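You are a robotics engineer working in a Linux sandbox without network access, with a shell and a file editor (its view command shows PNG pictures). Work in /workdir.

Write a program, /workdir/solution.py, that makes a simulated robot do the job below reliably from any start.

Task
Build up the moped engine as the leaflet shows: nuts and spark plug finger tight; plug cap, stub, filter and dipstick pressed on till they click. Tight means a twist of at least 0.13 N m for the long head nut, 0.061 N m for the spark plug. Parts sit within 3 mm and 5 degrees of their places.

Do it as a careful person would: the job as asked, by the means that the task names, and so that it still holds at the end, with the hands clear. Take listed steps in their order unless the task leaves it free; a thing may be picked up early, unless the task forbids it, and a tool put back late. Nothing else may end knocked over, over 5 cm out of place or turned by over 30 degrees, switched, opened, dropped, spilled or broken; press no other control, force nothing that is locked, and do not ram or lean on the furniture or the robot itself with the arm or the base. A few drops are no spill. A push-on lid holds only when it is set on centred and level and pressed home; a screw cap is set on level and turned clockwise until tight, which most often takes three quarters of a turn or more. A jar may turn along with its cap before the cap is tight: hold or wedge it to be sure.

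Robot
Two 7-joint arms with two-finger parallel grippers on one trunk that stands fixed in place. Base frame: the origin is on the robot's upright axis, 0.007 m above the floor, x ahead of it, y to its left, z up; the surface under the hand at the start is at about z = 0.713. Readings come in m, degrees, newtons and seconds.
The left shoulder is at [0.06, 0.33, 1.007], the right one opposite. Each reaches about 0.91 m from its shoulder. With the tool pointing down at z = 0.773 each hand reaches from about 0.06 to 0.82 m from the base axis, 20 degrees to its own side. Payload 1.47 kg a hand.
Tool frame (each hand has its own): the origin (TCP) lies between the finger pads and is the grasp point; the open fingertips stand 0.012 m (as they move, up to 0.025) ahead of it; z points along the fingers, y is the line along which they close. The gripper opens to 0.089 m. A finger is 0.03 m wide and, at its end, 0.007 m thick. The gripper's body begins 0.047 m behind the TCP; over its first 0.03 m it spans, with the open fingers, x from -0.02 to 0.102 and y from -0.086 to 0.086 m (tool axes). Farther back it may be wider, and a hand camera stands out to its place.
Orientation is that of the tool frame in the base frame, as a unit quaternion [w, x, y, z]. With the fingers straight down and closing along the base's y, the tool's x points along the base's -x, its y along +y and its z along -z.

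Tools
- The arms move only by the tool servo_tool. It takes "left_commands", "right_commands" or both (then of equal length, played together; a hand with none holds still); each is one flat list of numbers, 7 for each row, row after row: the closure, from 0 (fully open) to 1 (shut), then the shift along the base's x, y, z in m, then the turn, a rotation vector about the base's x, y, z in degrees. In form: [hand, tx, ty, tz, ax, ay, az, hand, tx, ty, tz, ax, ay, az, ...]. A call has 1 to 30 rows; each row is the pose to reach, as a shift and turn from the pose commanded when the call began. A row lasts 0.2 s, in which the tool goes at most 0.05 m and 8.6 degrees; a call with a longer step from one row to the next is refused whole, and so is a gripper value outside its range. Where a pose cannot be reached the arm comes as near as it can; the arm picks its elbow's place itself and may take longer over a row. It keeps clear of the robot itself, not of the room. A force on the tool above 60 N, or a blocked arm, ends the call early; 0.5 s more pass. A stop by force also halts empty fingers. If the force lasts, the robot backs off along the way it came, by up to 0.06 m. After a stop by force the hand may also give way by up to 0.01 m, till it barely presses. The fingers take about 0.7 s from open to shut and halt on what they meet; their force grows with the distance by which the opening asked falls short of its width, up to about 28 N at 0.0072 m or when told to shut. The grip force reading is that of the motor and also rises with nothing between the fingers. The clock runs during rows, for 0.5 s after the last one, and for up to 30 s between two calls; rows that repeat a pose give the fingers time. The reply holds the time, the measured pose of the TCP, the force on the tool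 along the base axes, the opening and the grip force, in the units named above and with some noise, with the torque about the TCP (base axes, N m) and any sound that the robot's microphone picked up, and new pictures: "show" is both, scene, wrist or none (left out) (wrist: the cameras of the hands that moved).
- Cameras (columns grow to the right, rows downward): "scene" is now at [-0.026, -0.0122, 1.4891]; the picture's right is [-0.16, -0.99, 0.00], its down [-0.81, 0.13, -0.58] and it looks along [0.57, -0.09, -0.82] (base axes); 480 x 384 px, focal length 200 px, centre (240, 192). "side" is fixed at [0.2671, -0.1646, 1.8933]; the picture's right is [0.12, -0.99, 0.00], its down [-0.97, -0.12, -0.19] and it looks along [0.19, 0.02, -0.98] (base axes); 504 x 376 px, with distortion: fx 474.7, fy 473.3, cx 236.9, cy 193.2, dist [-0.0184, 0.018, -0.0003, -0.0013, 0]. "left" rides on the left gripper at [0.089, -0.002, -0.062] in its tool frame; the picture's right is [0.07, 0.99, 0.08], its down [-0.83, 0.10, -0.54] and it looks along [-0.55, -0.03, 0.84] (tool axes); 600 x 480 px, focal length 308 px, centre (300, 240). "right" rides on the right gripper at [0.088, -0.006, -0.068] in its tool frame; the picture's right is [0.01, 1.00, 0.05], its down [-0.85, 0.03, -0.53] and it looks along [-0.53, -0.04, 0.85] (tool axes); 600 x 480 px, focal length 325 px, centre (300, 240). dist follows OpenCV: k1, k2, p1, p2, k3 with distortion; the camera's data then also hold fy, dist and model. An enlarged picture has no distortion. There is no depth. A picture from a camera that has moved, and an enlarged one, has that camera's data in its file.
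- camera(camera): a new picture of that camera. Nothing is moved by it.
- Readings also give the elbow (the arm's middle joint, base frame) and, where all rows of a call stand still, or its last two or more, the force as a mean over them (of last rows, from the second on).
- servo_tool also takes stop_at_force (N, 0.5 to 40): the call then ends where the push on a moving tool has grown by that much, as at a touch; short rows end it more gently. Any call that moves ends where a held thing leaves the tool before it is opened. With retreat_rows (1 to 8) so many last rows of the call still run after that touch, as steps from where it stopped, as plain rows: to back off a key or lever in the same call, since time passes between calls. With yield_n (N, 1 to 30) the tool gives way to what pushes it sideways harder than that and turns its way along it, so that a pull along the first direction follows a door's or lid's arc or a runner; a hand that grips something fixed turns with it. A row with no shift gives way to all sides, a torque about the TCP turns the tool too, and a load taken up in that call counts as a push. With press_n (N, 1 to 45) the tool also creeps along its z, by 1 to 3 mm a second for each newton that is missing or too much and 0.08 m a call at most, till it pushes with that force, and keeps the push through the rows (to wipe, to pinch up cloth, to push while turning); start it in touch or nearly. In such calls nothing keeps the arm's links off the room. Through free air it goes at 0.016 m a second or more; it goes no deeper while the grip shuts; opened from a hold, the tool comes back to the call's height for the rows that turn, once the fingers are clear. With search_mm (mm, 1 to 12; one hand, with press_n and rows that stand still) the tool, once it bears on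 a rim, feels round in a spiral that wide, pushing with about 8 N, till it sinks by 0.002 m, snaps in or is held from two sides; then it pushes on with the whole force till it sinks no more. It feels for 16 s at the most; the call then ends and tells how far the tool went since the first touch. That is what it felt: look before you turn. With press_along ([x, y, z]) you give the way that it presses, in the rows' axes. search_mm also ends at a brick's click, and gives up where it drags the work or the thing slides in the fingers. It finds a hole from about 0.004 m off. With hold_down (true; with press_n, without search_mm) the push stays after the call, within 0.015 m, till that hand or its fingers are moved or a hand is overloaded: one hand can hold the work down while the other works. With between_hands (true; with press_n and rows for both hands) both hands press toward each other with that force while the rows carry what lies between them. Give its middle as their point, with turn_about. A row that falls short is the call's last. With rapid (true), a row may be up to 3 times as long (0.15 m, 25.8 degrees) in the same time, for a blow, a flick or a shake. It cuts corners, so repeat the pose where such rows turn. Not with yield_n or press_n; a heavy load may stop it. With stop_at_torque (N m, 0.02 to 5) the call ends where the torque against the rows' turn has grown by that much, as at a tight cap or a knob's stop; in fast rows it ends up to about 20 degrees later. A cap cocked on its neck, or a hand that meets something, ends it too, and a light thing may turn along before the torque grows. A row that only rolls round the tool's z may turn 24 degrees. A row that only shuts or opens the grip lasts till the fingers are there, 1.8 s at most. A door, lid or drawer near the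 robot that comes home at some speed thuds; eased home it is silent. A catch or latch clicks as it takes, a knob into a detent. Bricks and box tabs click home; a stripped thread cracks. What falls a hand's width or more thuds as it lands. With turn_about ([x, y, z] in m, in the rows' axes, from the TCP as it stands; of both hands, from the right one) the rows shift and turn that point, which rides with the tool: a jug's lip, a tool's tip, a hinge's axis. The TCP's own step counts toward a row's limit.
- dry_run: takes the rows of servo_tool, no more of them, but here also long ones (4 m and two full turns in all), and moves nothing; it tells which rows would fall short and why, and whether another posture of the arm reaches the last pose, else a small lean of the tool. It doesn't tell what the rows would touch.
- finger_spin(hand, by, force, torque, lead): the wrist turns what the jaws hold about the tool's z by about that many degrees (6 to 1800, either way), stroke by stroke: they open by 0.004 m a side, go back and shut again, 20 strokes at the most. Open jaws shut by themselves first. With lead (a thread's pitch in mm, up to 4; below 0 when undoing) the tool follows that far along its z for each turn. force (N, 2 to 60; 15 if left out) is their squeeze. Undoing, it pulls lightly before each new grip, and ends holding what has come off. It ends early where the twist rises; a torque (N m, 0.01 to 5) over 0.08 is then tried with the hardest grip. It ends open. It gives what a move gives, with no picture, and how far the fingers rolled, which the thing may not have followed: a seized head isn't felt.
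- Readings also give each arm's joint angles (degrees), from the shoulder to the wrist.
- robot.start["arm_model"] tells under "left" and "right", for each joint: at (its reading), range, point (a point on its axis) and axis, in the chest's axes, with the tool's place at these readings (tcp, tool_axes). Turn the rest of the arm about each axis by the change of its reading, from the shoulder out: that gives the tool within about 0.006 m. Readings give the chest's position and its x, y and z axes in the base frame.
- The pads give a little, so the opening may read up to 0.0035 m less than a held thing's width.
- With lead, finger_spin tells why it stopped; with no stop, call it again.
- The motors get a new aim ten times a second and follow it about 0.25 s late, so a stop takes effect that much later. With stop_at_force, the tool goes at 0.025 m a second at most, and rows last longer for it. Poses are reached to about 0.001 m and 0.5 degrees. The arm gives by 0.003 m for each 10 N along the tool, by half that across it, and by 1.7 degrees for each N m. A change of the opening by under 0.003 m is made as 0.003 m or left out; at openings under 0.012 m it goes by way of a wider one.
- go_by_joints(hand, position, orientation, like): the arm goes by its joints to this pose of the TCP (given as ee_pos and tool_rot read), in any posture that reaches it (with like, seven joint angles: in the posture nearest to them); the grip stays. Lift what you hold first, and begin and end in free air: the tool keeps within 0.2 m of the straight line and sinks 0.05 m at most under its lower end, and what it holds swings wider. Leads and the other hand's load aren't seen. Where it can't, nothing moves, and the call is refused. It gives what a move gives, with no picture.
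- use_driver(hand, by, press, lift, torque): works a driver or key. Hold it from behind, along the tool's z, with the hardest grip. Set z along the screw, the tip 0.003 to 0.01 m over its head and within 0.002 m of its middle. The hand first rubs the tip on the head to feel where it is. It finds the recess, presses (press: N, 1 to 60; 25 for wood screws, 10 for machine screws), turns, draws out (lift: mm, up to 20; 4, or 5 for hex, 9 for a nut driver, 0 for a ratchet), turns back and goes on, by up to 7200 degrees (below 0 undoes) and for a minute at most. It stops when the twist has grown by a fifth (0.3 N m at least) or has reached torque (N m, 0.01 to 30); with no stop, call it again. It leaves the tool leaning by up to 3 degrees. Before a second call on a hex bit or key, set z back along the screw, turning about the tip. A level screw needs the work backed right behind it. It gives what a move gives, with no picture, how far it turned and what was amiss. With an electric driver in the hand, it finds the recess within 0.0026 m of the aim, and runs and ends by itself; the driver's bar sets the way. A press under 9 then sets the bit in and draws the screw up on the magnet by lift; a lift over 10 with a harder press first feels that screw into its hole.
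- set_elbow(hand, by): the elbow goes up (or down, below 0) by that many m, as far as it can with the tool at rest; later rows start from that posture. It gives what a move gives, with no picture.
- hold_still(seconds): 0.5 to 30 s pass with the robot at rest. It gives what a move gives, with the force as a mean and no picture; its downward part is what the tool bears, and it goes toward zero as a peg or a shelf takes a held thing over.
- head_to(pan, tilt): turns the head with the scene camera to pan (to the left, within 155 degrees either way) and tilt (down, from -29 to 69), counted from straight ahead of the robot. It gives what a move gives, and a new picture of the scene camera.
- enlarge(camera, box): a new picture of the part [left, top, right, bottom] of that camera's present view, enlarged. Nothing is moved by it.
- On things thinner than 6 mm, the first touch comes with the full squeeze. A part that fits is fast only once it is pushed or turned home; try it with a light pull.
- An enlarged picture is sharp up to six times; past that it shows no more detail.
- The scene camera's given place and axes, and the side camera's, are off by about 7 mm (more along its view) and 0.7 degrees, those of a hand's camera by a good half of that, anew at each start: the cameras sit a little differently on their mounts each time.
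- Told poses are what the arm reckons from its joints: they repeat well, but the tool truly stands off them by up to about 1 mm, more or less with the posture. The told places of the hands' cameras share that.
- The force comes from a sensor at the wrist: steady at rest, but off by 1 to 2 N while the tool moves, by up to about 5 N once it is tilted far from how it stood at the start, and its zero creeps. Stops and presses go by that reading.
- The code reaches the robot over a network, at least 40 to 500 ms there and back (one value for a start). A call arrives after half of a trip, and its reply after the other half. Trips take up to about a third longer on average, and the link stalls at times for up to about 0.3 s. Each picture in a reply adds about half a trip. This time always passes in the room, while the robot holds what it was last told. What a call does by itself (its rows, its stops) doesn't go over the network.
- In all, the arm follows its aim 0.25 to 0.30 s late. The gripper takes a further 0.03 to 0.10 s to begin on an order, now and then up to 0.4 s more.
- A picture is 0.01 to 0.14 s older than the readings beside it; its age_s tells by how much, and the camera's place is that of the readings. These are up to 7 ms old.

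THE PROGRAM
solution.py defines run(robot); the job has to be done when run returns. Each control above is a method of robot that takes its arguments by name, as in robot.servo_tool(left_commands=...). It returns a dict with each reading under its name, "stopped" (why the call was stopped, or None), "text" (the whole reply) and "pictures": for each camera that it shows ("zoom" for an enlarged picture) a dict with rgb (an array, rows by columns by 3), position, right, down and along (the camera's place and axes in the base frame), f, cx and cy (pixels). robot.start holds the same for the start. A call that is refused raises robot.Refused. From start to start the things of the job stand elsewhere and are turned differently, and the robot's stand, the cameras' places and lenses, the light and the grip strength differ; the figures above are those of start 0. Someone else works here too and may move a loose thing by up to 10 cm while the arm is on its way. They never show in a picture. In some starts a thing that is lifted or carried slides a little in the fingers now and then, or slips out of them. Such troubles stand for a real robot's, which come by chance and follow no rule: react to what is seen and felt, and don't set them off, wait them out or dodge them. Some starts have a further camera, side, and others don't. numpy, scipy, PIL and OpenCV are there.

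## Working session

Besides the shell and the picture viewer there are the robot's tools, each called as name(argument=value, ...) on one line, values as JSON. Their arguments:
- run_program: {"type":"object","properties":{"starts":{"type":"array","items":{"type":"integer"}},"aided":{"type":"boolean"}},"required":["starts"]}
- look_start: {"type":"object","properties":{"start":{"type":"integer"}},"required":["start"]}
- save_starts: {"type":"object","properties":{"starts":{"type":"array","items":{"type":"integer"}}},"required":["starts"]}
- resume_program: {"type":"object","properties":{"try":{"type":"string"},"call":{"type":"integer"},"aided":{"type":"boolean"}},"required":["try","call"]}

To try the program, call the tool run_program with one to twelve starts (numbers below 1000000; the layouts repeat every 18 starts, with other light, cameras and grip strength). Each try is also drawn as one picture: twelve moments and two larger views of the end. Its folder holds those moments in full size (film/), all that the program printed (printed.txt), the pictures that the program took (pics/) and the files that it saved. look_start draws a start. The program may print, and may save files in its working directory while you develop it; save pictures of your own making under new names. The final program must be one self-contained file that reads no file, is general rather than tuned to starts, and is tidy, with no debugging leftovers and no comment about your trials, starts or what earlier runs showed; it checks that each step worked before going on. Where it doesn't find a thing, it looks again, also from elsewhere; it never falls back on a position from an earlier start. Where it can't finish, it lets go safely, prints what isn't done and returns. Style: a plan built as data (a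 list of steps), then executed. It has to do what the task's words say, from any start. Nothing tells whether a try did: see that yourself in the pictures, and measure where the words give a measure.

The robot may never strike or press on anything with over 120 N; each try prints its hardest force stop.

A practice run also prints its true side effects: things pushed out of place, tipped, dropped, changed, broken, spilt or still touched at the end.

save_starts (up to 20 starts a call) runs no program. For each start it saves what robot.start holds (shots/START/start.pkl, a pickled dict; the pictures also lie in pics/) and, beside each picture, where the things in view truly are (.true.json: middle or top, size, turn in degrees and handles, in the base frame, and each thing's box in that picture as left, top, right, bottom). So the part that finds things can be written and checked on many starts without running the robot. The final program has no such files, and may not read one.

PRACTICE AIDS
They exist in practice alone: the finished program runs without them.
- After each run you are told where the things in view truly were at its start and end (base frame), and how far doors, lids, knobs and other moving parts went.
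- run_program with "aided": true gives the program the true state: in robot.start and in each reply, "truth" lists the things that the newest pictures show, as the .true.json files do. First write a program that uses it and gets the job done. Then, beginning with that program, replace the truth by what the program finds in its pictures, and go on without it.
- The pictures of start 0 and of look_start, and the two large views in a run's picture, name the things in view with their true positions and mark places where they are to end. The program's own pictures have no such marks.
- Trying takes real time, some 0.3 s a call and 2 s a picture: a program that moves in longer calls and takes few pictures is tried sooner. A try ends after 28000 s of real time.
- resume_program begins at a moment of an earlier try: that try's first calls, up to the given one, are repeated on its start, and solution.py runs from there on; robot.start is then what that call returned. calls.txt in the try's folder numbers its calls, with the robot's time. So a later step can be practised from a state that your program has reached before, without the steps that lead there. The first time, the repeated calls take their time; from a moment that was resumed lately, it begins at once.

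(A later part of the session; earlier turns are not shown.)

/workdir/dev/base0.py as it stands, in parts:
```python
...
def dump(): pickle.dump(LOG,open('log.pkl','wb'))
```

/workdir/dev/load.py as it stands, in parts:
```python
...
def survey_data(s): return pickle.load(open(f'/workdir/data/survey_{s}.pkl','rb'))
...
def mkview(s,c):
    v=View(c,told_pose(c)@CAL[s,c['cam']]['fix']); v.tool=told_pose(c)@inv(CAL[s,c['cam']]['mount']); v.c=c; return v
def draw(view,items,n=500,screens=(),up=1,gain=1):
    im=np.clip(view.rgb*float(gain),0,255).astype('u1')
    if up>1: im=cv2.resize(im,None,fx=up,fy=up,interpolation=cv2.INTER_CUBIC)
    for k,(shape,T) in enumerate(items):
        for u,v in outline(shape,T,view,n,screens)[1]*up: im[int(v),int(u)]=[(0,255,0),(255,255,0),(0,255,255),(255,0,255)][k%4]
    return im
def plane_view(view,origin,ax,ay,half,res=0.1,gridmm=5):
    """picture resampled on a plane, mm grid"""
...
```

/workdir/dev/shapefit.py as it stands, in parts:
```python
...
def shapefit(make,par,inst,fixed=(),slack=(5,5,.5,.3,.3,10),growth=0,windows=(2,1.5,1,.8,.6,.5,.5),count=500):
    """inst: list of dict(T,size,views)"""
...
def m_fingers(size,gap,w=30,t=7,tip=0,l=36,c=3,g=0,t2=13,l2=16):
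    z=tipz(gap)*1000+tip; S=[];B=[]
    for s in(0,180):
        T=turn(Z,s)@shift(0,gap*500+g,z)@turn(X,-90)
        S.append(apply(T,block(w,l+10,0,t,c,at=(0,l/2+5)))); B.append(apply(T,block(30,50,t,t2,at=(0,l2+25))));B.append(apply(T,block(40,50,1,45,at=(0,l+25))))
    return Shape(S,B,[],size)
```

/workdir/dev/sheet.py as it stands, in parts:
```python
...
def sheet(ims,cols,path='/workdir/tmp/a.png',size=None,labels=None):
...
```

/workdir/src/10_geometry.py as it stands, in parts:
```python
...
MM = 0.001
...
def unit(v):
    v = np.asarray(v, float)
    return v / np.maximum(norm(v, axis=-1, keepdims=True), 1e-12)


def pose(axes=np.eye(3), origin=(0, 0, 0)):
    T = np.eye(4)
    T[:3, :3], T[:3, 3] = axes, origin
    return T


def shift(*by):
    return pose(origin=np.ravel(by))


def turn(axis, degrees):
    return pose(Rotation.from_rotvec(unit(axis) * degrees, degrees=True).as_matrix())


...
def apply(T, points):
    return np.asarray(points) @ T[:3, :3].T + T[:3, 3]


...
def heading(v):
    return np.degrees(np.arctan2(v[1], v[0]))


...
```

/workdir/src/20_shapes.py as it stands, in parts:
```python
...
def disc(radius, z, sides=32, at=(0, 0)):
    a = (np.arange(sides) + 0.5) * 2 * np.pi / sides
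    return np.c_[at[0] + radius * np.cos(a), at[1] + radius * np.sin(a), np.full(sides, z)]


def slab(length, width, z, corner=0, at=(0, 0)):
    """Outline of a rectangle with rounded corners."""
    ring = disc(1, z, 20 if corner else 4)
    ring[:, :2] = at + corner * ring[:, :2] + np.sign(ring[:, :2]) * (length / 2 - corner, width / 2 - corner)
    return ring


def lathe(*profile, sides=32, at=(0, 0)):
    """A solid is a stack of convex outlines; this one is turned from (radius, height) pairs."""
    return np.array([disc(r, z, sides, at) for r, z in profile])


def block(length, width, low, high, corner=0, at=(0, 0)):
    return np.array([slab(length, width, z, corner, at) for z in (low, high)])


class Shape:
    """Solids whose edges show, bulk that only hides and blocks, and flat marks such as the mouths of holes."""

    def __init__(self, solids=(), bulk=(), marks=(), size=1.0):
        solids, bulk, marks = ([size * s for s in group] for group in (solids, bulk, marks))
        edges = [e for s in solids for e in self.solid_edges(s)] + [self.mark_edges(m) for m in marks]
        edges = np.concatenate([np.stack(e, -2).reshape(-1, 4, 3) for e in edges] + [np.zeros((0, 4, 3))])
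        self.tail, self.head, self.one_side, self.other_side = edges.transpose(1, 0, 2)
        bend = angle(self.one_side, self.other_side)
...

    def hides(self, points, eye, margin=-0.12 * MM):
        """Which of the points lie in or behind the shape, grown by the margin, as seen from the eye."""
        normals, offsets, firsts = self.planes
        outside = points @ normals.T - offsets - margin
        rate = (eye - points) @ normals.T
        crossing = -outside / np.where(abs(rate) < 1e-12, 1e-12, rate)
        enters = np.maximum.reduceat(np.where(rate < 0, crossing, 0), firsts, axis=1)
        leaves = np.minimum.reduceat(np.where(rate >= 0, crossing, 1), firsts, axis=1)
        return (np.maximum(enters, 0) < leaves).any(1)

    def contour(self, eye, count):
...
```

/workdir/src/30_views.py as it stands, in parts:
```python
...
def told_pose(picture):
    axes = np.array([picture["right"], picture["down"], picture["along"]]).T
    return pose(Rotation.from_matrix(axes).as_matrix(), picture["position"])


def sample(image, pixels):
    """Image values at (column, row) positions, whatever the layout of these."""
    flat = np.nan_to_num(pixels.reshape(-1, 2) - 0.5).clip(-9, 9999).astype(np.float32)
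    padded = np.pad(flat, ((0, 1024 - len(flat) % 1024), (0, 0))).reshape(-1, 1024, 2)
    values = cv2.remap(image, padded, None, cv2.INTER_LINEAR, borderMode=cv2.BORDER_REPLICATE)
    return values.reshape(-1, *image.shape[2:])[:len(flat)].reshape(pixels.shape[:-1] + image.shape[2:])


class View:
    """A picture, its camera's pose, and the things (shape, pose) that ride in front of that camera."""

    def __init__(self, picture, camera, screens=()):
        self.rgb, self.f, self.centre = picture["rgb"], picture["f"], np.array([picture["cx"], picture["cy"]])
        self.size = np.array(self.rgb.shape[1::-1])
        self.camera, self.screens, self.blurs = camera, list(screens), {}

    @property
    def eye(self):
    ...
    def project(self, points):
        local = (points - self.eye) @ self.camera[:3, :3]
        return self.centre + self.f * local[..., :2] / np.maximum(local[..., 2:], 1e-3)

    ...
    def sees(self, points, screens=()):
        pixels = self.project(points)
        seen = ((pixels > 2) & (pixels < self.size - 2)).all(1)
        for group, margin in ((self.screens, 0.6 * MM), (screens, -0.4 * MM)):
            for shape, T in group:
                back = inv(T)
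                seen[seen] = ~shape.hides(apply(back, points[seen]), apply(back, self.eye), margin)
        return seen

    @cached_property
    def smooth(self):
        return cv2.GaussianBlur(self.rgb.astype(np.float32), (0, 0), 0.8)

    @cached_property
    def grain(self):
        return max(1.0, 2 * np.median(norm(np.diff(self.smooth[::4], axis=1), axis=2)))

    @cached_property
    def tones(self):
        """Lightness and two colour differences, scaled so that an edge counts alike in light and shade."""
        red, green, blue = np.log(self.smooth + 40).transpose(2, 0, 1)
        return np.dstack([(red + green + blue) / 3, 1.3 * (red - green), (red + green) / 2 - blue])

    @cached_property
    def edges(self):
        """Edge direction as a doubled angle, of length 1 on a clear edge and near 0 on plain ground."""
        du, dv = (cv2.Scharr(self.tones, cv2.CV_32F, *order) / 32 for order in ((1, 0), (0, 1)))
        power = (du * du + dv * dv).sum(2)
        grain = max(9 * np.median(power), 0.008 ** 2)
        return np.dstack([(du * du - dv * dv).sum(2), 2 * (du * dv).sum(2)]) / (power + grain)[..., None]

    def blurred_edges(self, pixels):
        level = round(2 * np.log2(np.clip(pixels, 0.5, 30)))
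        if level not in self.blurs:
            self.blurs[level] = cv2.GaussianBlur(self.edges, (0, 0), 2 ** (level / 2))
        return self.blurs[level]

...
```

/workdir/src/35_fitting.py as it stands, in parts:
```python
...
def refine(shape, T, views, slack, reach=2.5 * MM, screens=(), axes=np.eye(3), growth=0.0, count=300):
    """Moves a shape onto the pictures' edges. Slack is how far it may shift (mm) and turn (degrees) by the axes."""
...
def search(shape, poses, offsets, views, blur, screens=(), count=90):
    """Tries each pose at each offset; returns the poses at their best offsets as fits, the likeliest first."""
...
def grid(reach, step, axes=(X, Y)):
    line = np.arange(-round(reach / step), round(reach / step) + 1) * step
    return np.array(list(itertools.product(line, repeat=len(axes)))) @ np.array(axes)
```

View /workdir/tmp/a.png

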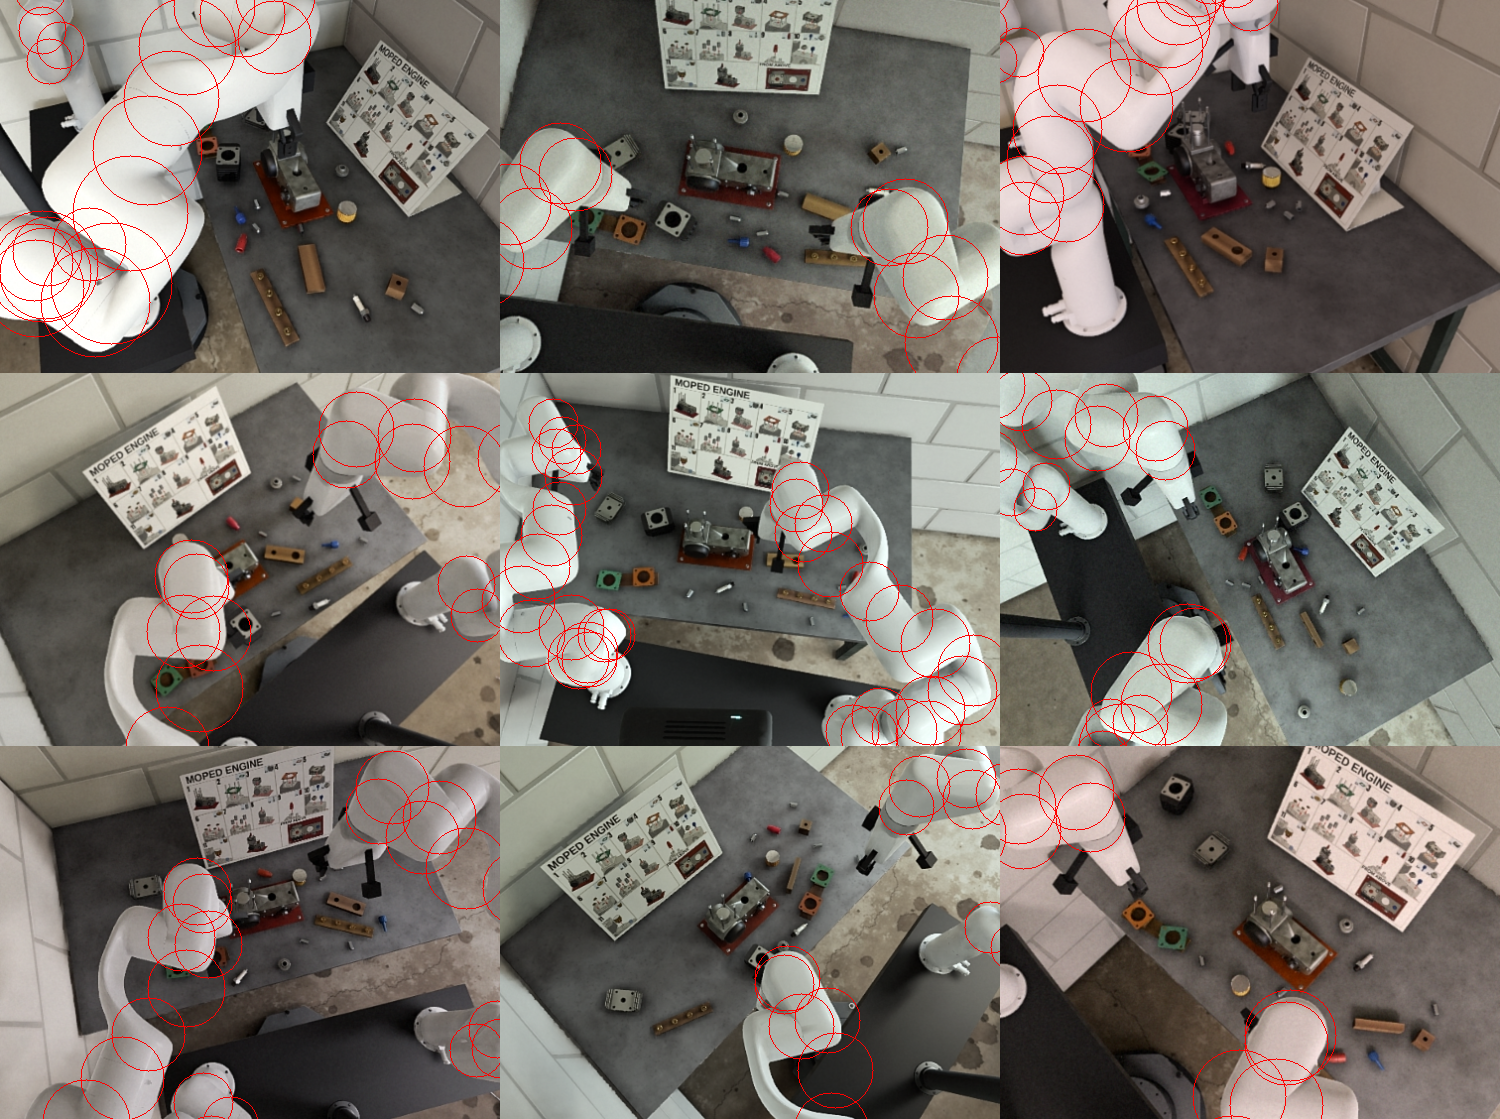

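```bash
cd /workdir && cat > /tmp/a.py <<'E'
exec(open('/workdir/dev/shapefit.py').read())
E=pickle.load(open('data/engine.pkl','rb'))
def m_leaf(size,w=42,h=29.7,tilt=20,lift=0): return Shape([apply(shift(0,0,lift)@turn(Y,tilt),block(3,w*10,0,h*10))],[],[],size)
def m_table(size,l=70,w=120): return Shape([],[block(l*10,w*10,-30,0)],[slab(l*10,w*10,0)],size)
ims=[];inst=[];tin=[]
for s in range(18,36):
    d=survey_data(s); z=E[s][0][2,3]; c=d['log'][0]; v=View(c,told_pose(c)); c=d['log'][1]; w=View(c,told_pose(c))
    t0=time.time()
    tb=m_table(MM); f=search(tb,[shift(.62,0,z)@turn(Z,y) for y in np.arange(-16,17,1.5)],grid(.25,.01),[v],8*MM,count=200)[0]
    f=refine(tb,f.pose,[v],(20,20,10,0,0,3),20*MM)
    # leaflet corners by white blob
    g=w.smooth.mean(2); 
    best=[]
    for tilt in(15,22,30):
      for h in(29.7,32,35):
        lf=m_leaf(MM,tilt=tilt,h=h); best.append((search(lf,[shift(.8,0,z)@turn(Z,y) for y in np.arange(-16,17,2)],grid(.25,.01),[v],8*MM,count=200)[0],tilt,h))
    g,tilt,h=max(best,key=lambda b:b[0].score); lf=m_leaf(MM,tilt=tilt,h=h)
    print(s,round(f.score,2),f.pose[:3,3],round(heading(f.pose[:3,0]),1),round(z,3),'|',round(g.score,2),tilt,h,g.pose[:3,3],heading(g.pose[:3,0]).round(),round(time.time()-t0,1))
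    ims.append(draw(v,[(tb,f.pose),(lf,g.pose)],600)[40:300,60:460])
sheet(ims,4)
E
time python /tmp/a.py
```

```text
18 0.41 [ 0.6607 -0.0991  0.7138] -2.3 0.713 | 0.58 30 29.7 [ 0.81   -0.13    0.7134] 6.0 0.6
19 0.65 [ 0.5253 -0.0305  0.7107] 0.9 0.716 | 0.49 22 29.7 [ 0.64  -0.15   0.716] 4.0 0.5
20 0.61 [0.5815 0.052  0.7285] -5.5 0.725 | 0.48 30 29.7 [ 0.7   -0.02   0.725] 0.0 0.5
21 0.58 [0.5684 0.1835 0.7142] 1.6 0.715 | 0.56 30 29.7 [0.67   0.18   0.7148] -2.0 0.5
22 0.57 [0.6942 0.071  0.7236] 6.2 0.718 | 0.47 30 29.7 [0.82   0.12   0.7184] 0.0 0.4
23 0.59 [0.5874 0.1322 0.7192] 3.4 0.717 | 0.6 22 32 [0.7    0.1    0.7167] -4.0 0.5
24 0.63 [0.6191 0.0731 0.7123] -1.5 0.713 | 0.53 30 29.7 [0.74   0.08   0.7134] 0.0 0.4
25 0.58 [ 0.6718 -0.0363  0.7244] 1.1 0.729 | 0.36 15 29.7 [ 0.78   -0.07    0.7289] 8.0 0.4
26 0.57 [0.6351 0.1125 0.7267] 2.2 0.724 | 0.59 22 32 [0.73   0.02   0.7238] 4.0 0.4
27 0.63 [ 0.7403 -0.0652  0.733 ] -5.5 0.725 | 0.48 22 32 [0.88   0.04   0.7247] -8.0 0.4
28 0.67 [ 0.7322 -0.0033  0.7237] 6.2 0.721 | 0.59 30 29.7 [0.84   0.01   0.7211] 12.0 0.4
29 0.62 [0.6129 0.0375 0.7191] 5.8 0.719 | 0.48 30 32 [0.73   0.09   0.7186] 6.0 0.4
30 0.66 [0.582  0.0017 0.7213] -6.8 0.715 | 0.44 30 32 [ 0.72   -0.04    0.7151] -6.0 0.4
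31 0.69 [0.659  0.0571 0.7219] 4.8 0.717 | 0.44 15 29.7 [0.78   0.16   0.7168] -2.0 0.4
32 0.72 [ 0.6372 -0.0071  0.7116] 3.6 0.713 | 0.68 22 32 [0.67   0.06   0.7126] 4.0 0.4
33 0.37 [ 0.6225 -0.0706  0.7194] -3.5 0.714 | 0.45 30 32 [ 0.78   -0.13    0.7138] -6.0 0.4
34 0.67 [ 0.6311 -0.0131  0.73  ] 5.2 0.728 | 0.55 22 29.7 [ 0.72   -0.07    0.7276] 10.0 0.4
35 0.65 [ 0.5374 -0.0651  0.7224] 0.2 0.722 | 0.69 22 32 [ 0.64   -0.14    0.7222] 2.0 0.4
real	0m8.460s
user	0m9.839s
sys	0m0.950s
```

View /workdir/tmp/a.png

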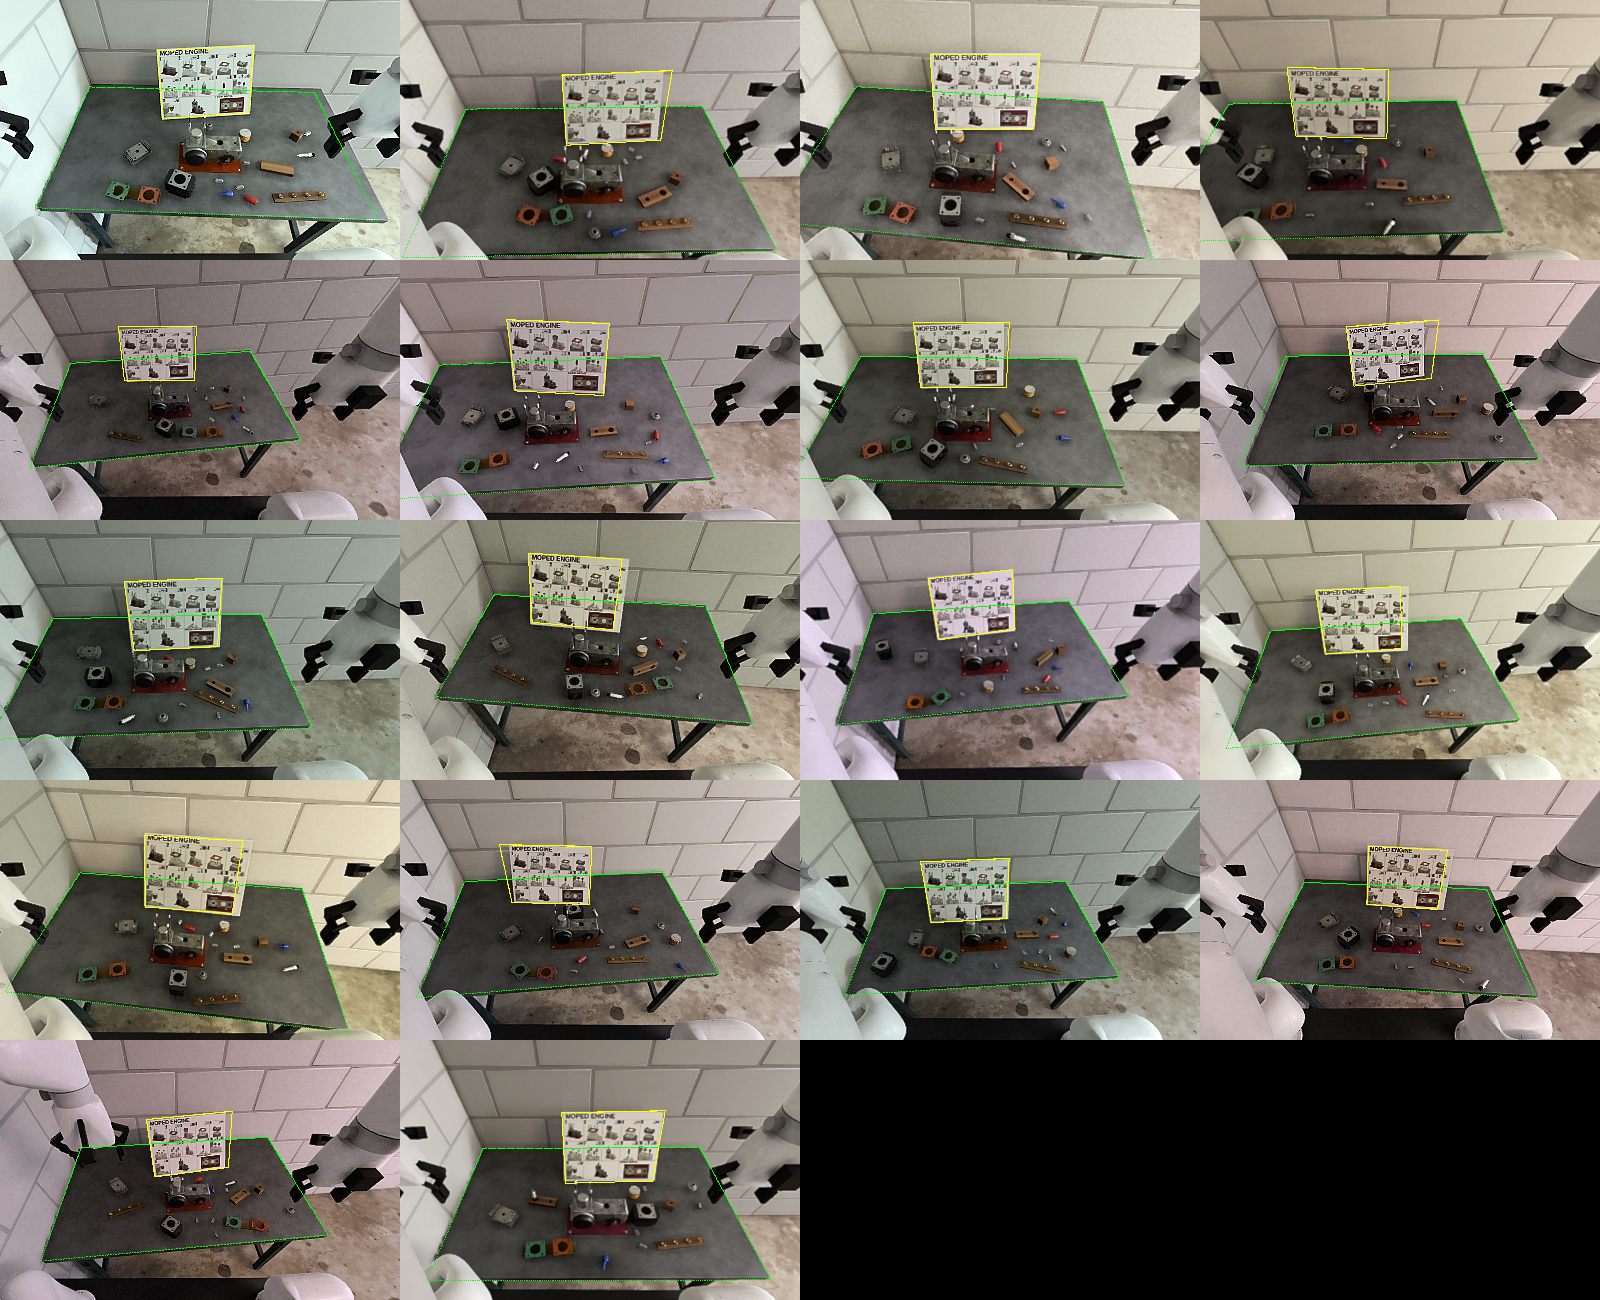

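```bash
cd /workdir && cat > /tmp/a.py <<'E'
exec(open('/workdir/dev/shapefit.py').read())
E=pickle.load(open('data/engine.pkl','rb'))
import collections
S=collections.defaultdict(list)
for s in range(18,36):
    d=survey_data(s); z=E[s][0][2,3]
    V=[mkview(s,c) for c in d['log'] if c['tag']=='survey']
    for v in V:
        v.screens=[(m_fingers(MM,v.c['gap']),v.tool)]
        P=grid(1,.05,(X*.22,Y*.5))+(E[s][0][0,3],E[s][0][1,3]-.05,z); ok=v.sees(P); v.ref=np.median(sample(v.tones,v.project(P[ok])),0)
    for t in d['truth']:
        P=np.array([t['centre']])
        if t['name'] in('base gasket','copper head gasket'): P=P+disc(.025,0,8)
        if 'barrel' in t['name']: P=P+disc(.025,.033,8)
        if 'cylinder head' in t['name']: P=P+disc(.018,.005,8)
        if 'stub' in t['name']: P=P+disc(.014,.005,8)
        if 'washer' in t['name']: P=P+disc(.006,.002,8)
        if 'filter' in t['name']: P=P+disc(.019,-.008,8)
        c=[sample(v.tones,v.project(P))-v.ref for v in V if v.sees(P).all()]
        S[t['name']].append([*np.median(np.concatenate(c),0),len(c)])
for k,v in S.items():
    v=np.array(v); q=lambda a:np.round(np.percentile(a,[0,10,50,90,100]),2)
    print(k[:14].ljust(14),'L',q(v[:,0]),'sat',q(np.hypot(v[:,1],v[:,2])),'hue',q(np.degrees(np.arctan2(v[:,2],v[:,1]))%360).astype(int),'n',q(v[:,3]))
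E
time python /tmp/a.py
```

```text
base gasket    L [-0.12 -0.07  0.    0.11  0.24] sat [0.36 0.36 0.43 0.49 0.53] hue [166 169 177 181 181] n [ 2.   5.   7.   9.3 10. ]
finned cylinde L [0.15 0.26 0.38 0.55 0.59] sat [0.02 0.02 0.04 0.05 0.07] hue [ 33  59  79  99 332] n [ 3.   3.7  8.   9.3 10. ]
copper head ga L [-0.06 -0.02  0.08  0.2   0.31] sat [0.6  0.62 0.75 0.88 1.05] hue [31 35 45 53 54] n [ 4.   4.7  8.  10.  10. ]
cylinder head  L [0.13 0.14 0.26 0.38 0.39] sat [0.02 0.04 0.06 0.07 0.08] hue [41 54 72 80 88] n [ 3.   4.   8.   9.6 11. ]
thick washer   L [-0.12 -0.02  0.23  0.41  0.58] sat [0.14 0.22 0.37 0.46 0.56] hue [54 58 65 73 79] n [ 4.   5.   8.5 10.  11. ]
long head nut  L [-0.08  0.24  0.35  0.49  0.62] sat [0.   0.01 0.02 0.04 0.06] hue [ 15  82 216 257 337] n [ 3.   5.1 10.  12.  14. ]
spark plug     L [0.23 0.31 0.53 0.68 0.8 ] sat [0.   0.01 0.03 0.07 0.1 ] hue [ 28  41  69 121 208] n [ 4.  5.  9. 12. 15.]
spark plug cap L [-0.35 -0.29 -0.08  0.04  0.15] sat [0.63 0.84 1.09 1.28 1.34] hue [14 17 20 26 32] n [ 5.   7.  11.  12.3 14. ]
intake stub    L [0.08 0.15 0.28 0.45 0.49] sat [0.01 0.02 0.03 0.04 0.05] hue [ 48  55  83 188 251] n [ 4.  4.  7. 12. 13.]
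air filter     L [-0.35 -0.11  0.24  0.36  0.43] sat [0.07 0.09 0.24 0.37 0.46] hue [36 40 64 71 78] n [ 4.   6.7 10.  11.3 12. ]
oil dipstick   L [-0.47 -0.46 -0.35 -0.07  0.13] sat [0.48 0.5  0.64 0.66 0.67] hue [234 234 238 244 244] n [ 5.   5.6  9.  12.2 14. ]
dipstick block L [-0.01 -0.01  0.05  0.12  0.14] sat [0.33 0.33 0.41 0.49 0.49] hue [47 48 50 51 51] n [ 6.   6.6  9.  11.4 12. ]
leaflet        L [0.42 0.45 0.55 0.71 0.77] sat [0.   0.   0.01 0.03 0.04] hue [ 62  68 116 300 312] n [4.  4.5 5.5 7.  7. ]
gasket rest    L [-0.76 -0.7  -0.53 -0.47 -0.46] sat [0.33 0.34 0.41 0.47 0.48] hue [50 50 53 56 56] n [6.  6.3 7.5 8.7 9. ]
drilled wooden L [-0.15 -0.13 -0.05  0.01  0.02] sat [0.33 0.34 0.39 0.44 0.45] hue [45 45 47 48 48] n [10.  10.3 11.  11.7 12. ]
washer peg boa L [-0.06 -0.06 -0.04 -0.02 -0.01] sat [0.3  0.3  0.31 0.32 0.32] hue [44 44 46 47 47] n [5.  5.2 6.  6.8 7. ]
real	0m2.671s
user	0m2.335s
sys	0m0.295s
```

```bash
cd /workdir && python - <<'E'
s=open('src/20_shapes.py').read()
s=s.replace('''    def hides(self''','''    @cached_property
    def boxes(self):
        """Each piece wrapped in a box with rounded corners: its centre, axes, half sizes and corner radius."""
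        boxes = []
        for piece in self.pieces:
            across, up = unit(piece[0, 0] - piece[0, -1]), unit(piece[1].mean(0) - piece[0].mean(0))
            centre, axes = piece.mean((0, 1)), np.c_[np.cross(across, up), across, up]
            extent = abs((piece.reshape(-1, 3) - centre) @ axes)
            corner = (extent.max(0)[:2].sum() - extent[:, :2].sum(1).max()) / (2 - np.sqrt(2))
            boxes.append((centre, axes, extent.max(0), corner))
        return boxes

    def distance(self, points):
        least = np.full(len(points), np.inf)
        for centre, axes, half, corner in self.boxes:
            x, y, z = (abs((points - centre) @ axes) - half).T
            least = np.minimum(least, beyond_corner(beyond_corner(x + corner, y + corner) - corner, z))
        return least

    def hides(self''')
s=s.replace('''class Shape:''','''def beyond_corner(a, b):
    return np.hypot(np.maximum(a, 0), np.maximum(b, 0)) + np.minimum(np.maximum(a, b), 0)


class Shape:''')
s=s.replace('''        normals, offsets, firsts = self.planes
        outside = points @ normals.T - offsets - margin
        rate = (eye - points) @ normals.T
''','''        hidden = norm(np.cross(self.middle - eye, unit(points - eye)), axis=1) < self.radius + margin
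        if not hidden.any():
            return hidden
        normals, offsets, firsts = self.planes
        outside = points[hidden] @ normals.T - offsets - margin
        rate = (eye - points[hidden]) @ normals.T
''')
s=s.replace('''        return (np.maximum(enters, 0) < leaves).any(1)
''','''        hidden[hidden] = (np.maximum(enters, 0) < leaves).any(1)
        return hidden
''')
open('src/20_shapes.py','w').write(s)
E
cat > src/40_parts.py <<'E'
# ---------------------------------------------------------------- the kit (mm, at its nominal size)

STUDS = [(-24, -22), (24, 22), (-24, 22), (24, -22)]
STUD_TOP, DECK, CASE_TOP = 208, 98, 90
INTAKE, OIL_HOLE = (86, 0), (140, 0)


def holes(bore, radius, z):
    return [disc(bore, z, 48)] + [disc(radius, z, at=stud) for stud in STUDS]


ENGINE = dict(
    solids=[block(235.5, 140.3, 0, 4, at=(57.5, 0)), block(122, 65.3, 89, CASE_TOP, at=(95, 0)),
            block(68.4, 61.5, 85, 99), lathe((17.8, DECK), (17.8, 142.4), (17.2, 143.4)),
            *(lathe((2.7, DECK), (2.7, 192), (3, 192), (3, 206.4), (2, STUD_TOP), sides=16, at=s) for s in STUDS)],
    bulk=[block(202, 63, 4, 89, at=(61, 0)),
          apply(shift(0, 0, 50) @ turn(X, 90), lathe((38, -52), (38, 53), (33, 58)))],
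    marks=[disc(11.9, CASE_TOP, at=INTAKE), disc(4.3, CASE_TOP, at=OIL_HOLE),
           *(disc(4.9, 6, 16, (x, y)) for x in (-48, 163.2) for y in (-58, 58))])

# hue: None for bare metal; period: the turn (degrees) after which it looks alike, 0 if it is round;
# rests: the ways it may be found, as its tilt and the height (mm) of what it rests on.
Kind = namedtuple("Kind", "name hue period rests drawing")

BASE_GASKET = Kind("base gasket", 175, 180, [(0, 16), (0, 0)], dict(
    solids=[block(68.1, 58.1, 0, 1.5, 5.3)], marks=holes(20, 4, 1.5)))
HEAD_GASKET = Kind("copper head gasket", 43, 180, [(0, 16), (0, 0)], dict(
    solids=[block(64.1, 58.1, 0, 1.5, 5.3)], marks=holes(20, 4, 1.5)))
BARREL = Kind("cylinder barrel", None, 180, [(0, 0)], dict(
    solids=[block(96.2, 60.1, 61, 62.9, 11.6)], bulk=[block(62, 60, 0, 66, 5.4), block(95, 59.5, 10, 61, 12)],
    marks=[slab(62.2, 60.1, 66, 5.4), *holes(19.6, 3.9, 66)]))
HEAD = Kind("cylinder head", None, 180, [(0, 0)], dict(
    solids=[block(2.3, w, 8, 32, at=(s * x, 0)) for s in (-1, 1) for x, w in ((36.5, 55), (41.5, 51), (46.5, 45.4))],
    bulk=[block(66, 60, 0, 21, 6), block(95.4, 60, 2, 5, 10)],
    marks=[slab(66.1, 60.1, 21, 6), slab(95.6, 60.1, 5, 10), *holes(7, 3.7, 21)]))
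WASHER = Kind("washer", 62, 0, [(0, 16), (0, 0)], dict(
    solids=[lathe((7.65, 0), (7.65, 4))], marks=[disc(4.1, 4)]))
NUT = Kind("head nut", None, 60, [(90, 0), (0, 0)], dict(
    solids=[lathe((7.5, 0), (7.5, 22.1), sides=6), lathe((6.15, 22.1), (6.15, 23.9), (3.5, 26.5))],
    marks=[disc(3.3, 0)[::-1]]))
PLUG = Kind("spark plug", None, 0, [(95, 0), (0, 0), (0, 6)], dict(
    solids=[lathe((5.6, 0), (6.5, 1), (6.5, 13), (9.5, 13), (9.5, 16)), lathe((6, 24), (6, 59), (2.7, 59), (2.7, 66))],
    bulk=[lathe((10, 16), (10, 24))]))
CAP = Kind("plug cap", 20, 0, [(90, 0), (0, 0)], dict(
    solids=[lathe((10.2, 0), (10.2, 29.8), (7.5, 34), (7.5, 41.8), (6, 44))], marks=[disc(8, 0)[::-1]]))
DIPSTICK = Kind("dipstick", 238, 0, [(90, 0), (0, 6)], dict(
    solids=[lathe((2.4, 0), (3.45, 2), (3.45, 18.6), (4.75, 21.9), (4.75, 30), (10.6, 30), (10.6, 47.2), (9, 49))]))
STUB = Kind("intake stub", None, 0, [(0, 0), (0, 6)], dict(
    solids=[lathe((11.5, 0), (11.5, 9.6), (18, 9.6), (18, 19.4), (9.9, 19.4), (9.9, 25), (8.8, 29))],
    marks=[disc(6.9, 29)]))
FILTER = Kind("air filter", 62, 0, [(0, 0)], dict(
    solids=[lathe((14, 0), (14, 15.4), (21.9, 15.4), (21.9, 46))]))

LEAFLET = dict(solids=[apply(turn(Y, 25), block(3, 420, 0, 310))], bulk=[block(110, 420, 0, 3, at=(55, 0))])


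class Thing:
    """Something in the room: its shape and where it was last seen. A part has a kind, too."""

    def __init__(self, shape, at, kind=None):
        self.shape, self.pose, self.kind = shape, at, kind

    @property
    def middle(self):
        return apply(self.pose, self.shape.middle)

    def distance(self, points):
        return self.shape.distance(apply(inv(self.pose), points))

    def hides(self, points, eye, margin):
        back = inv(self.pose)
        return self.shape.hides(apply(back, points), apply(back, eye), margin)


def resting(shape, tilt):
    """The pose of a shape that rests, so tilted, with its middle over the origin."""
    T = turn(Y, tilt) @ shift(-shape.middle)
    return shift(-Z * apply(T, shape.corners)[:, 2].min()) @ T


E
python - <<'E'
s=open('/workdir/src/30_views.py').read()
s=s.replace('''            for shape, T in group:
                back = inv(T)
                seen[seen] = ~shape.hides(apply(back, points[seen]), apply(back, self.eye), margin)
''','''            for thing in group:
                seen[seen] = ~thing.hides(points[seen], self.eye, margin)
''').replace("the things (shape, pose) that ride","the things that ride")
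open('/workdir/src/30_views.py','w').write(s)
E
cat > /tmp/a.py <<'E'
exec(open('/workdir/dev/shapefit.py').read())
E=pickle.load(open('data/engine.pkl','rb'))
ims=[]
for s in range(18,36):
    d=survey_data(s); z=E[s][0][2,3]
    pickle.dump(dict(start=d['start'],truth=d['truth'],log=[c for c in d['log'] if c['tag'] in('wide','survey')]),open(f'data/wide_{s}.pkl','wb'))
    V=[mkview(s,c) for c in d['log'] if c['tag']=='survey']
    P=grid(1,.005,(X*.3,Y*.6))+(E[s][0][0,3],E[s][0][1,3]-.05,z+.01); a=0
    for v in V:
        ok=v.sees(P); t=sample(v.tones,v.project(P)); t-=np.median(t[ok],0); a=a+ok*(t[:,2]<-.25)
    p=P[a>=a.max()-1].mean(0); v=max(V,key=lambda v:v.sees(p+grid(.04,.04)).all()*-sample(v.tones,v.project(p[None]))[0,2])
    ims.append(plane_view(v,p,-Y,X,(50,50),res=.5,gridmm=200))
sheet(ims,6)
E
time python /tmp/a.py
```

```text
real	0m6.721s
user	0m6.233s
sys	0m0.725s
```

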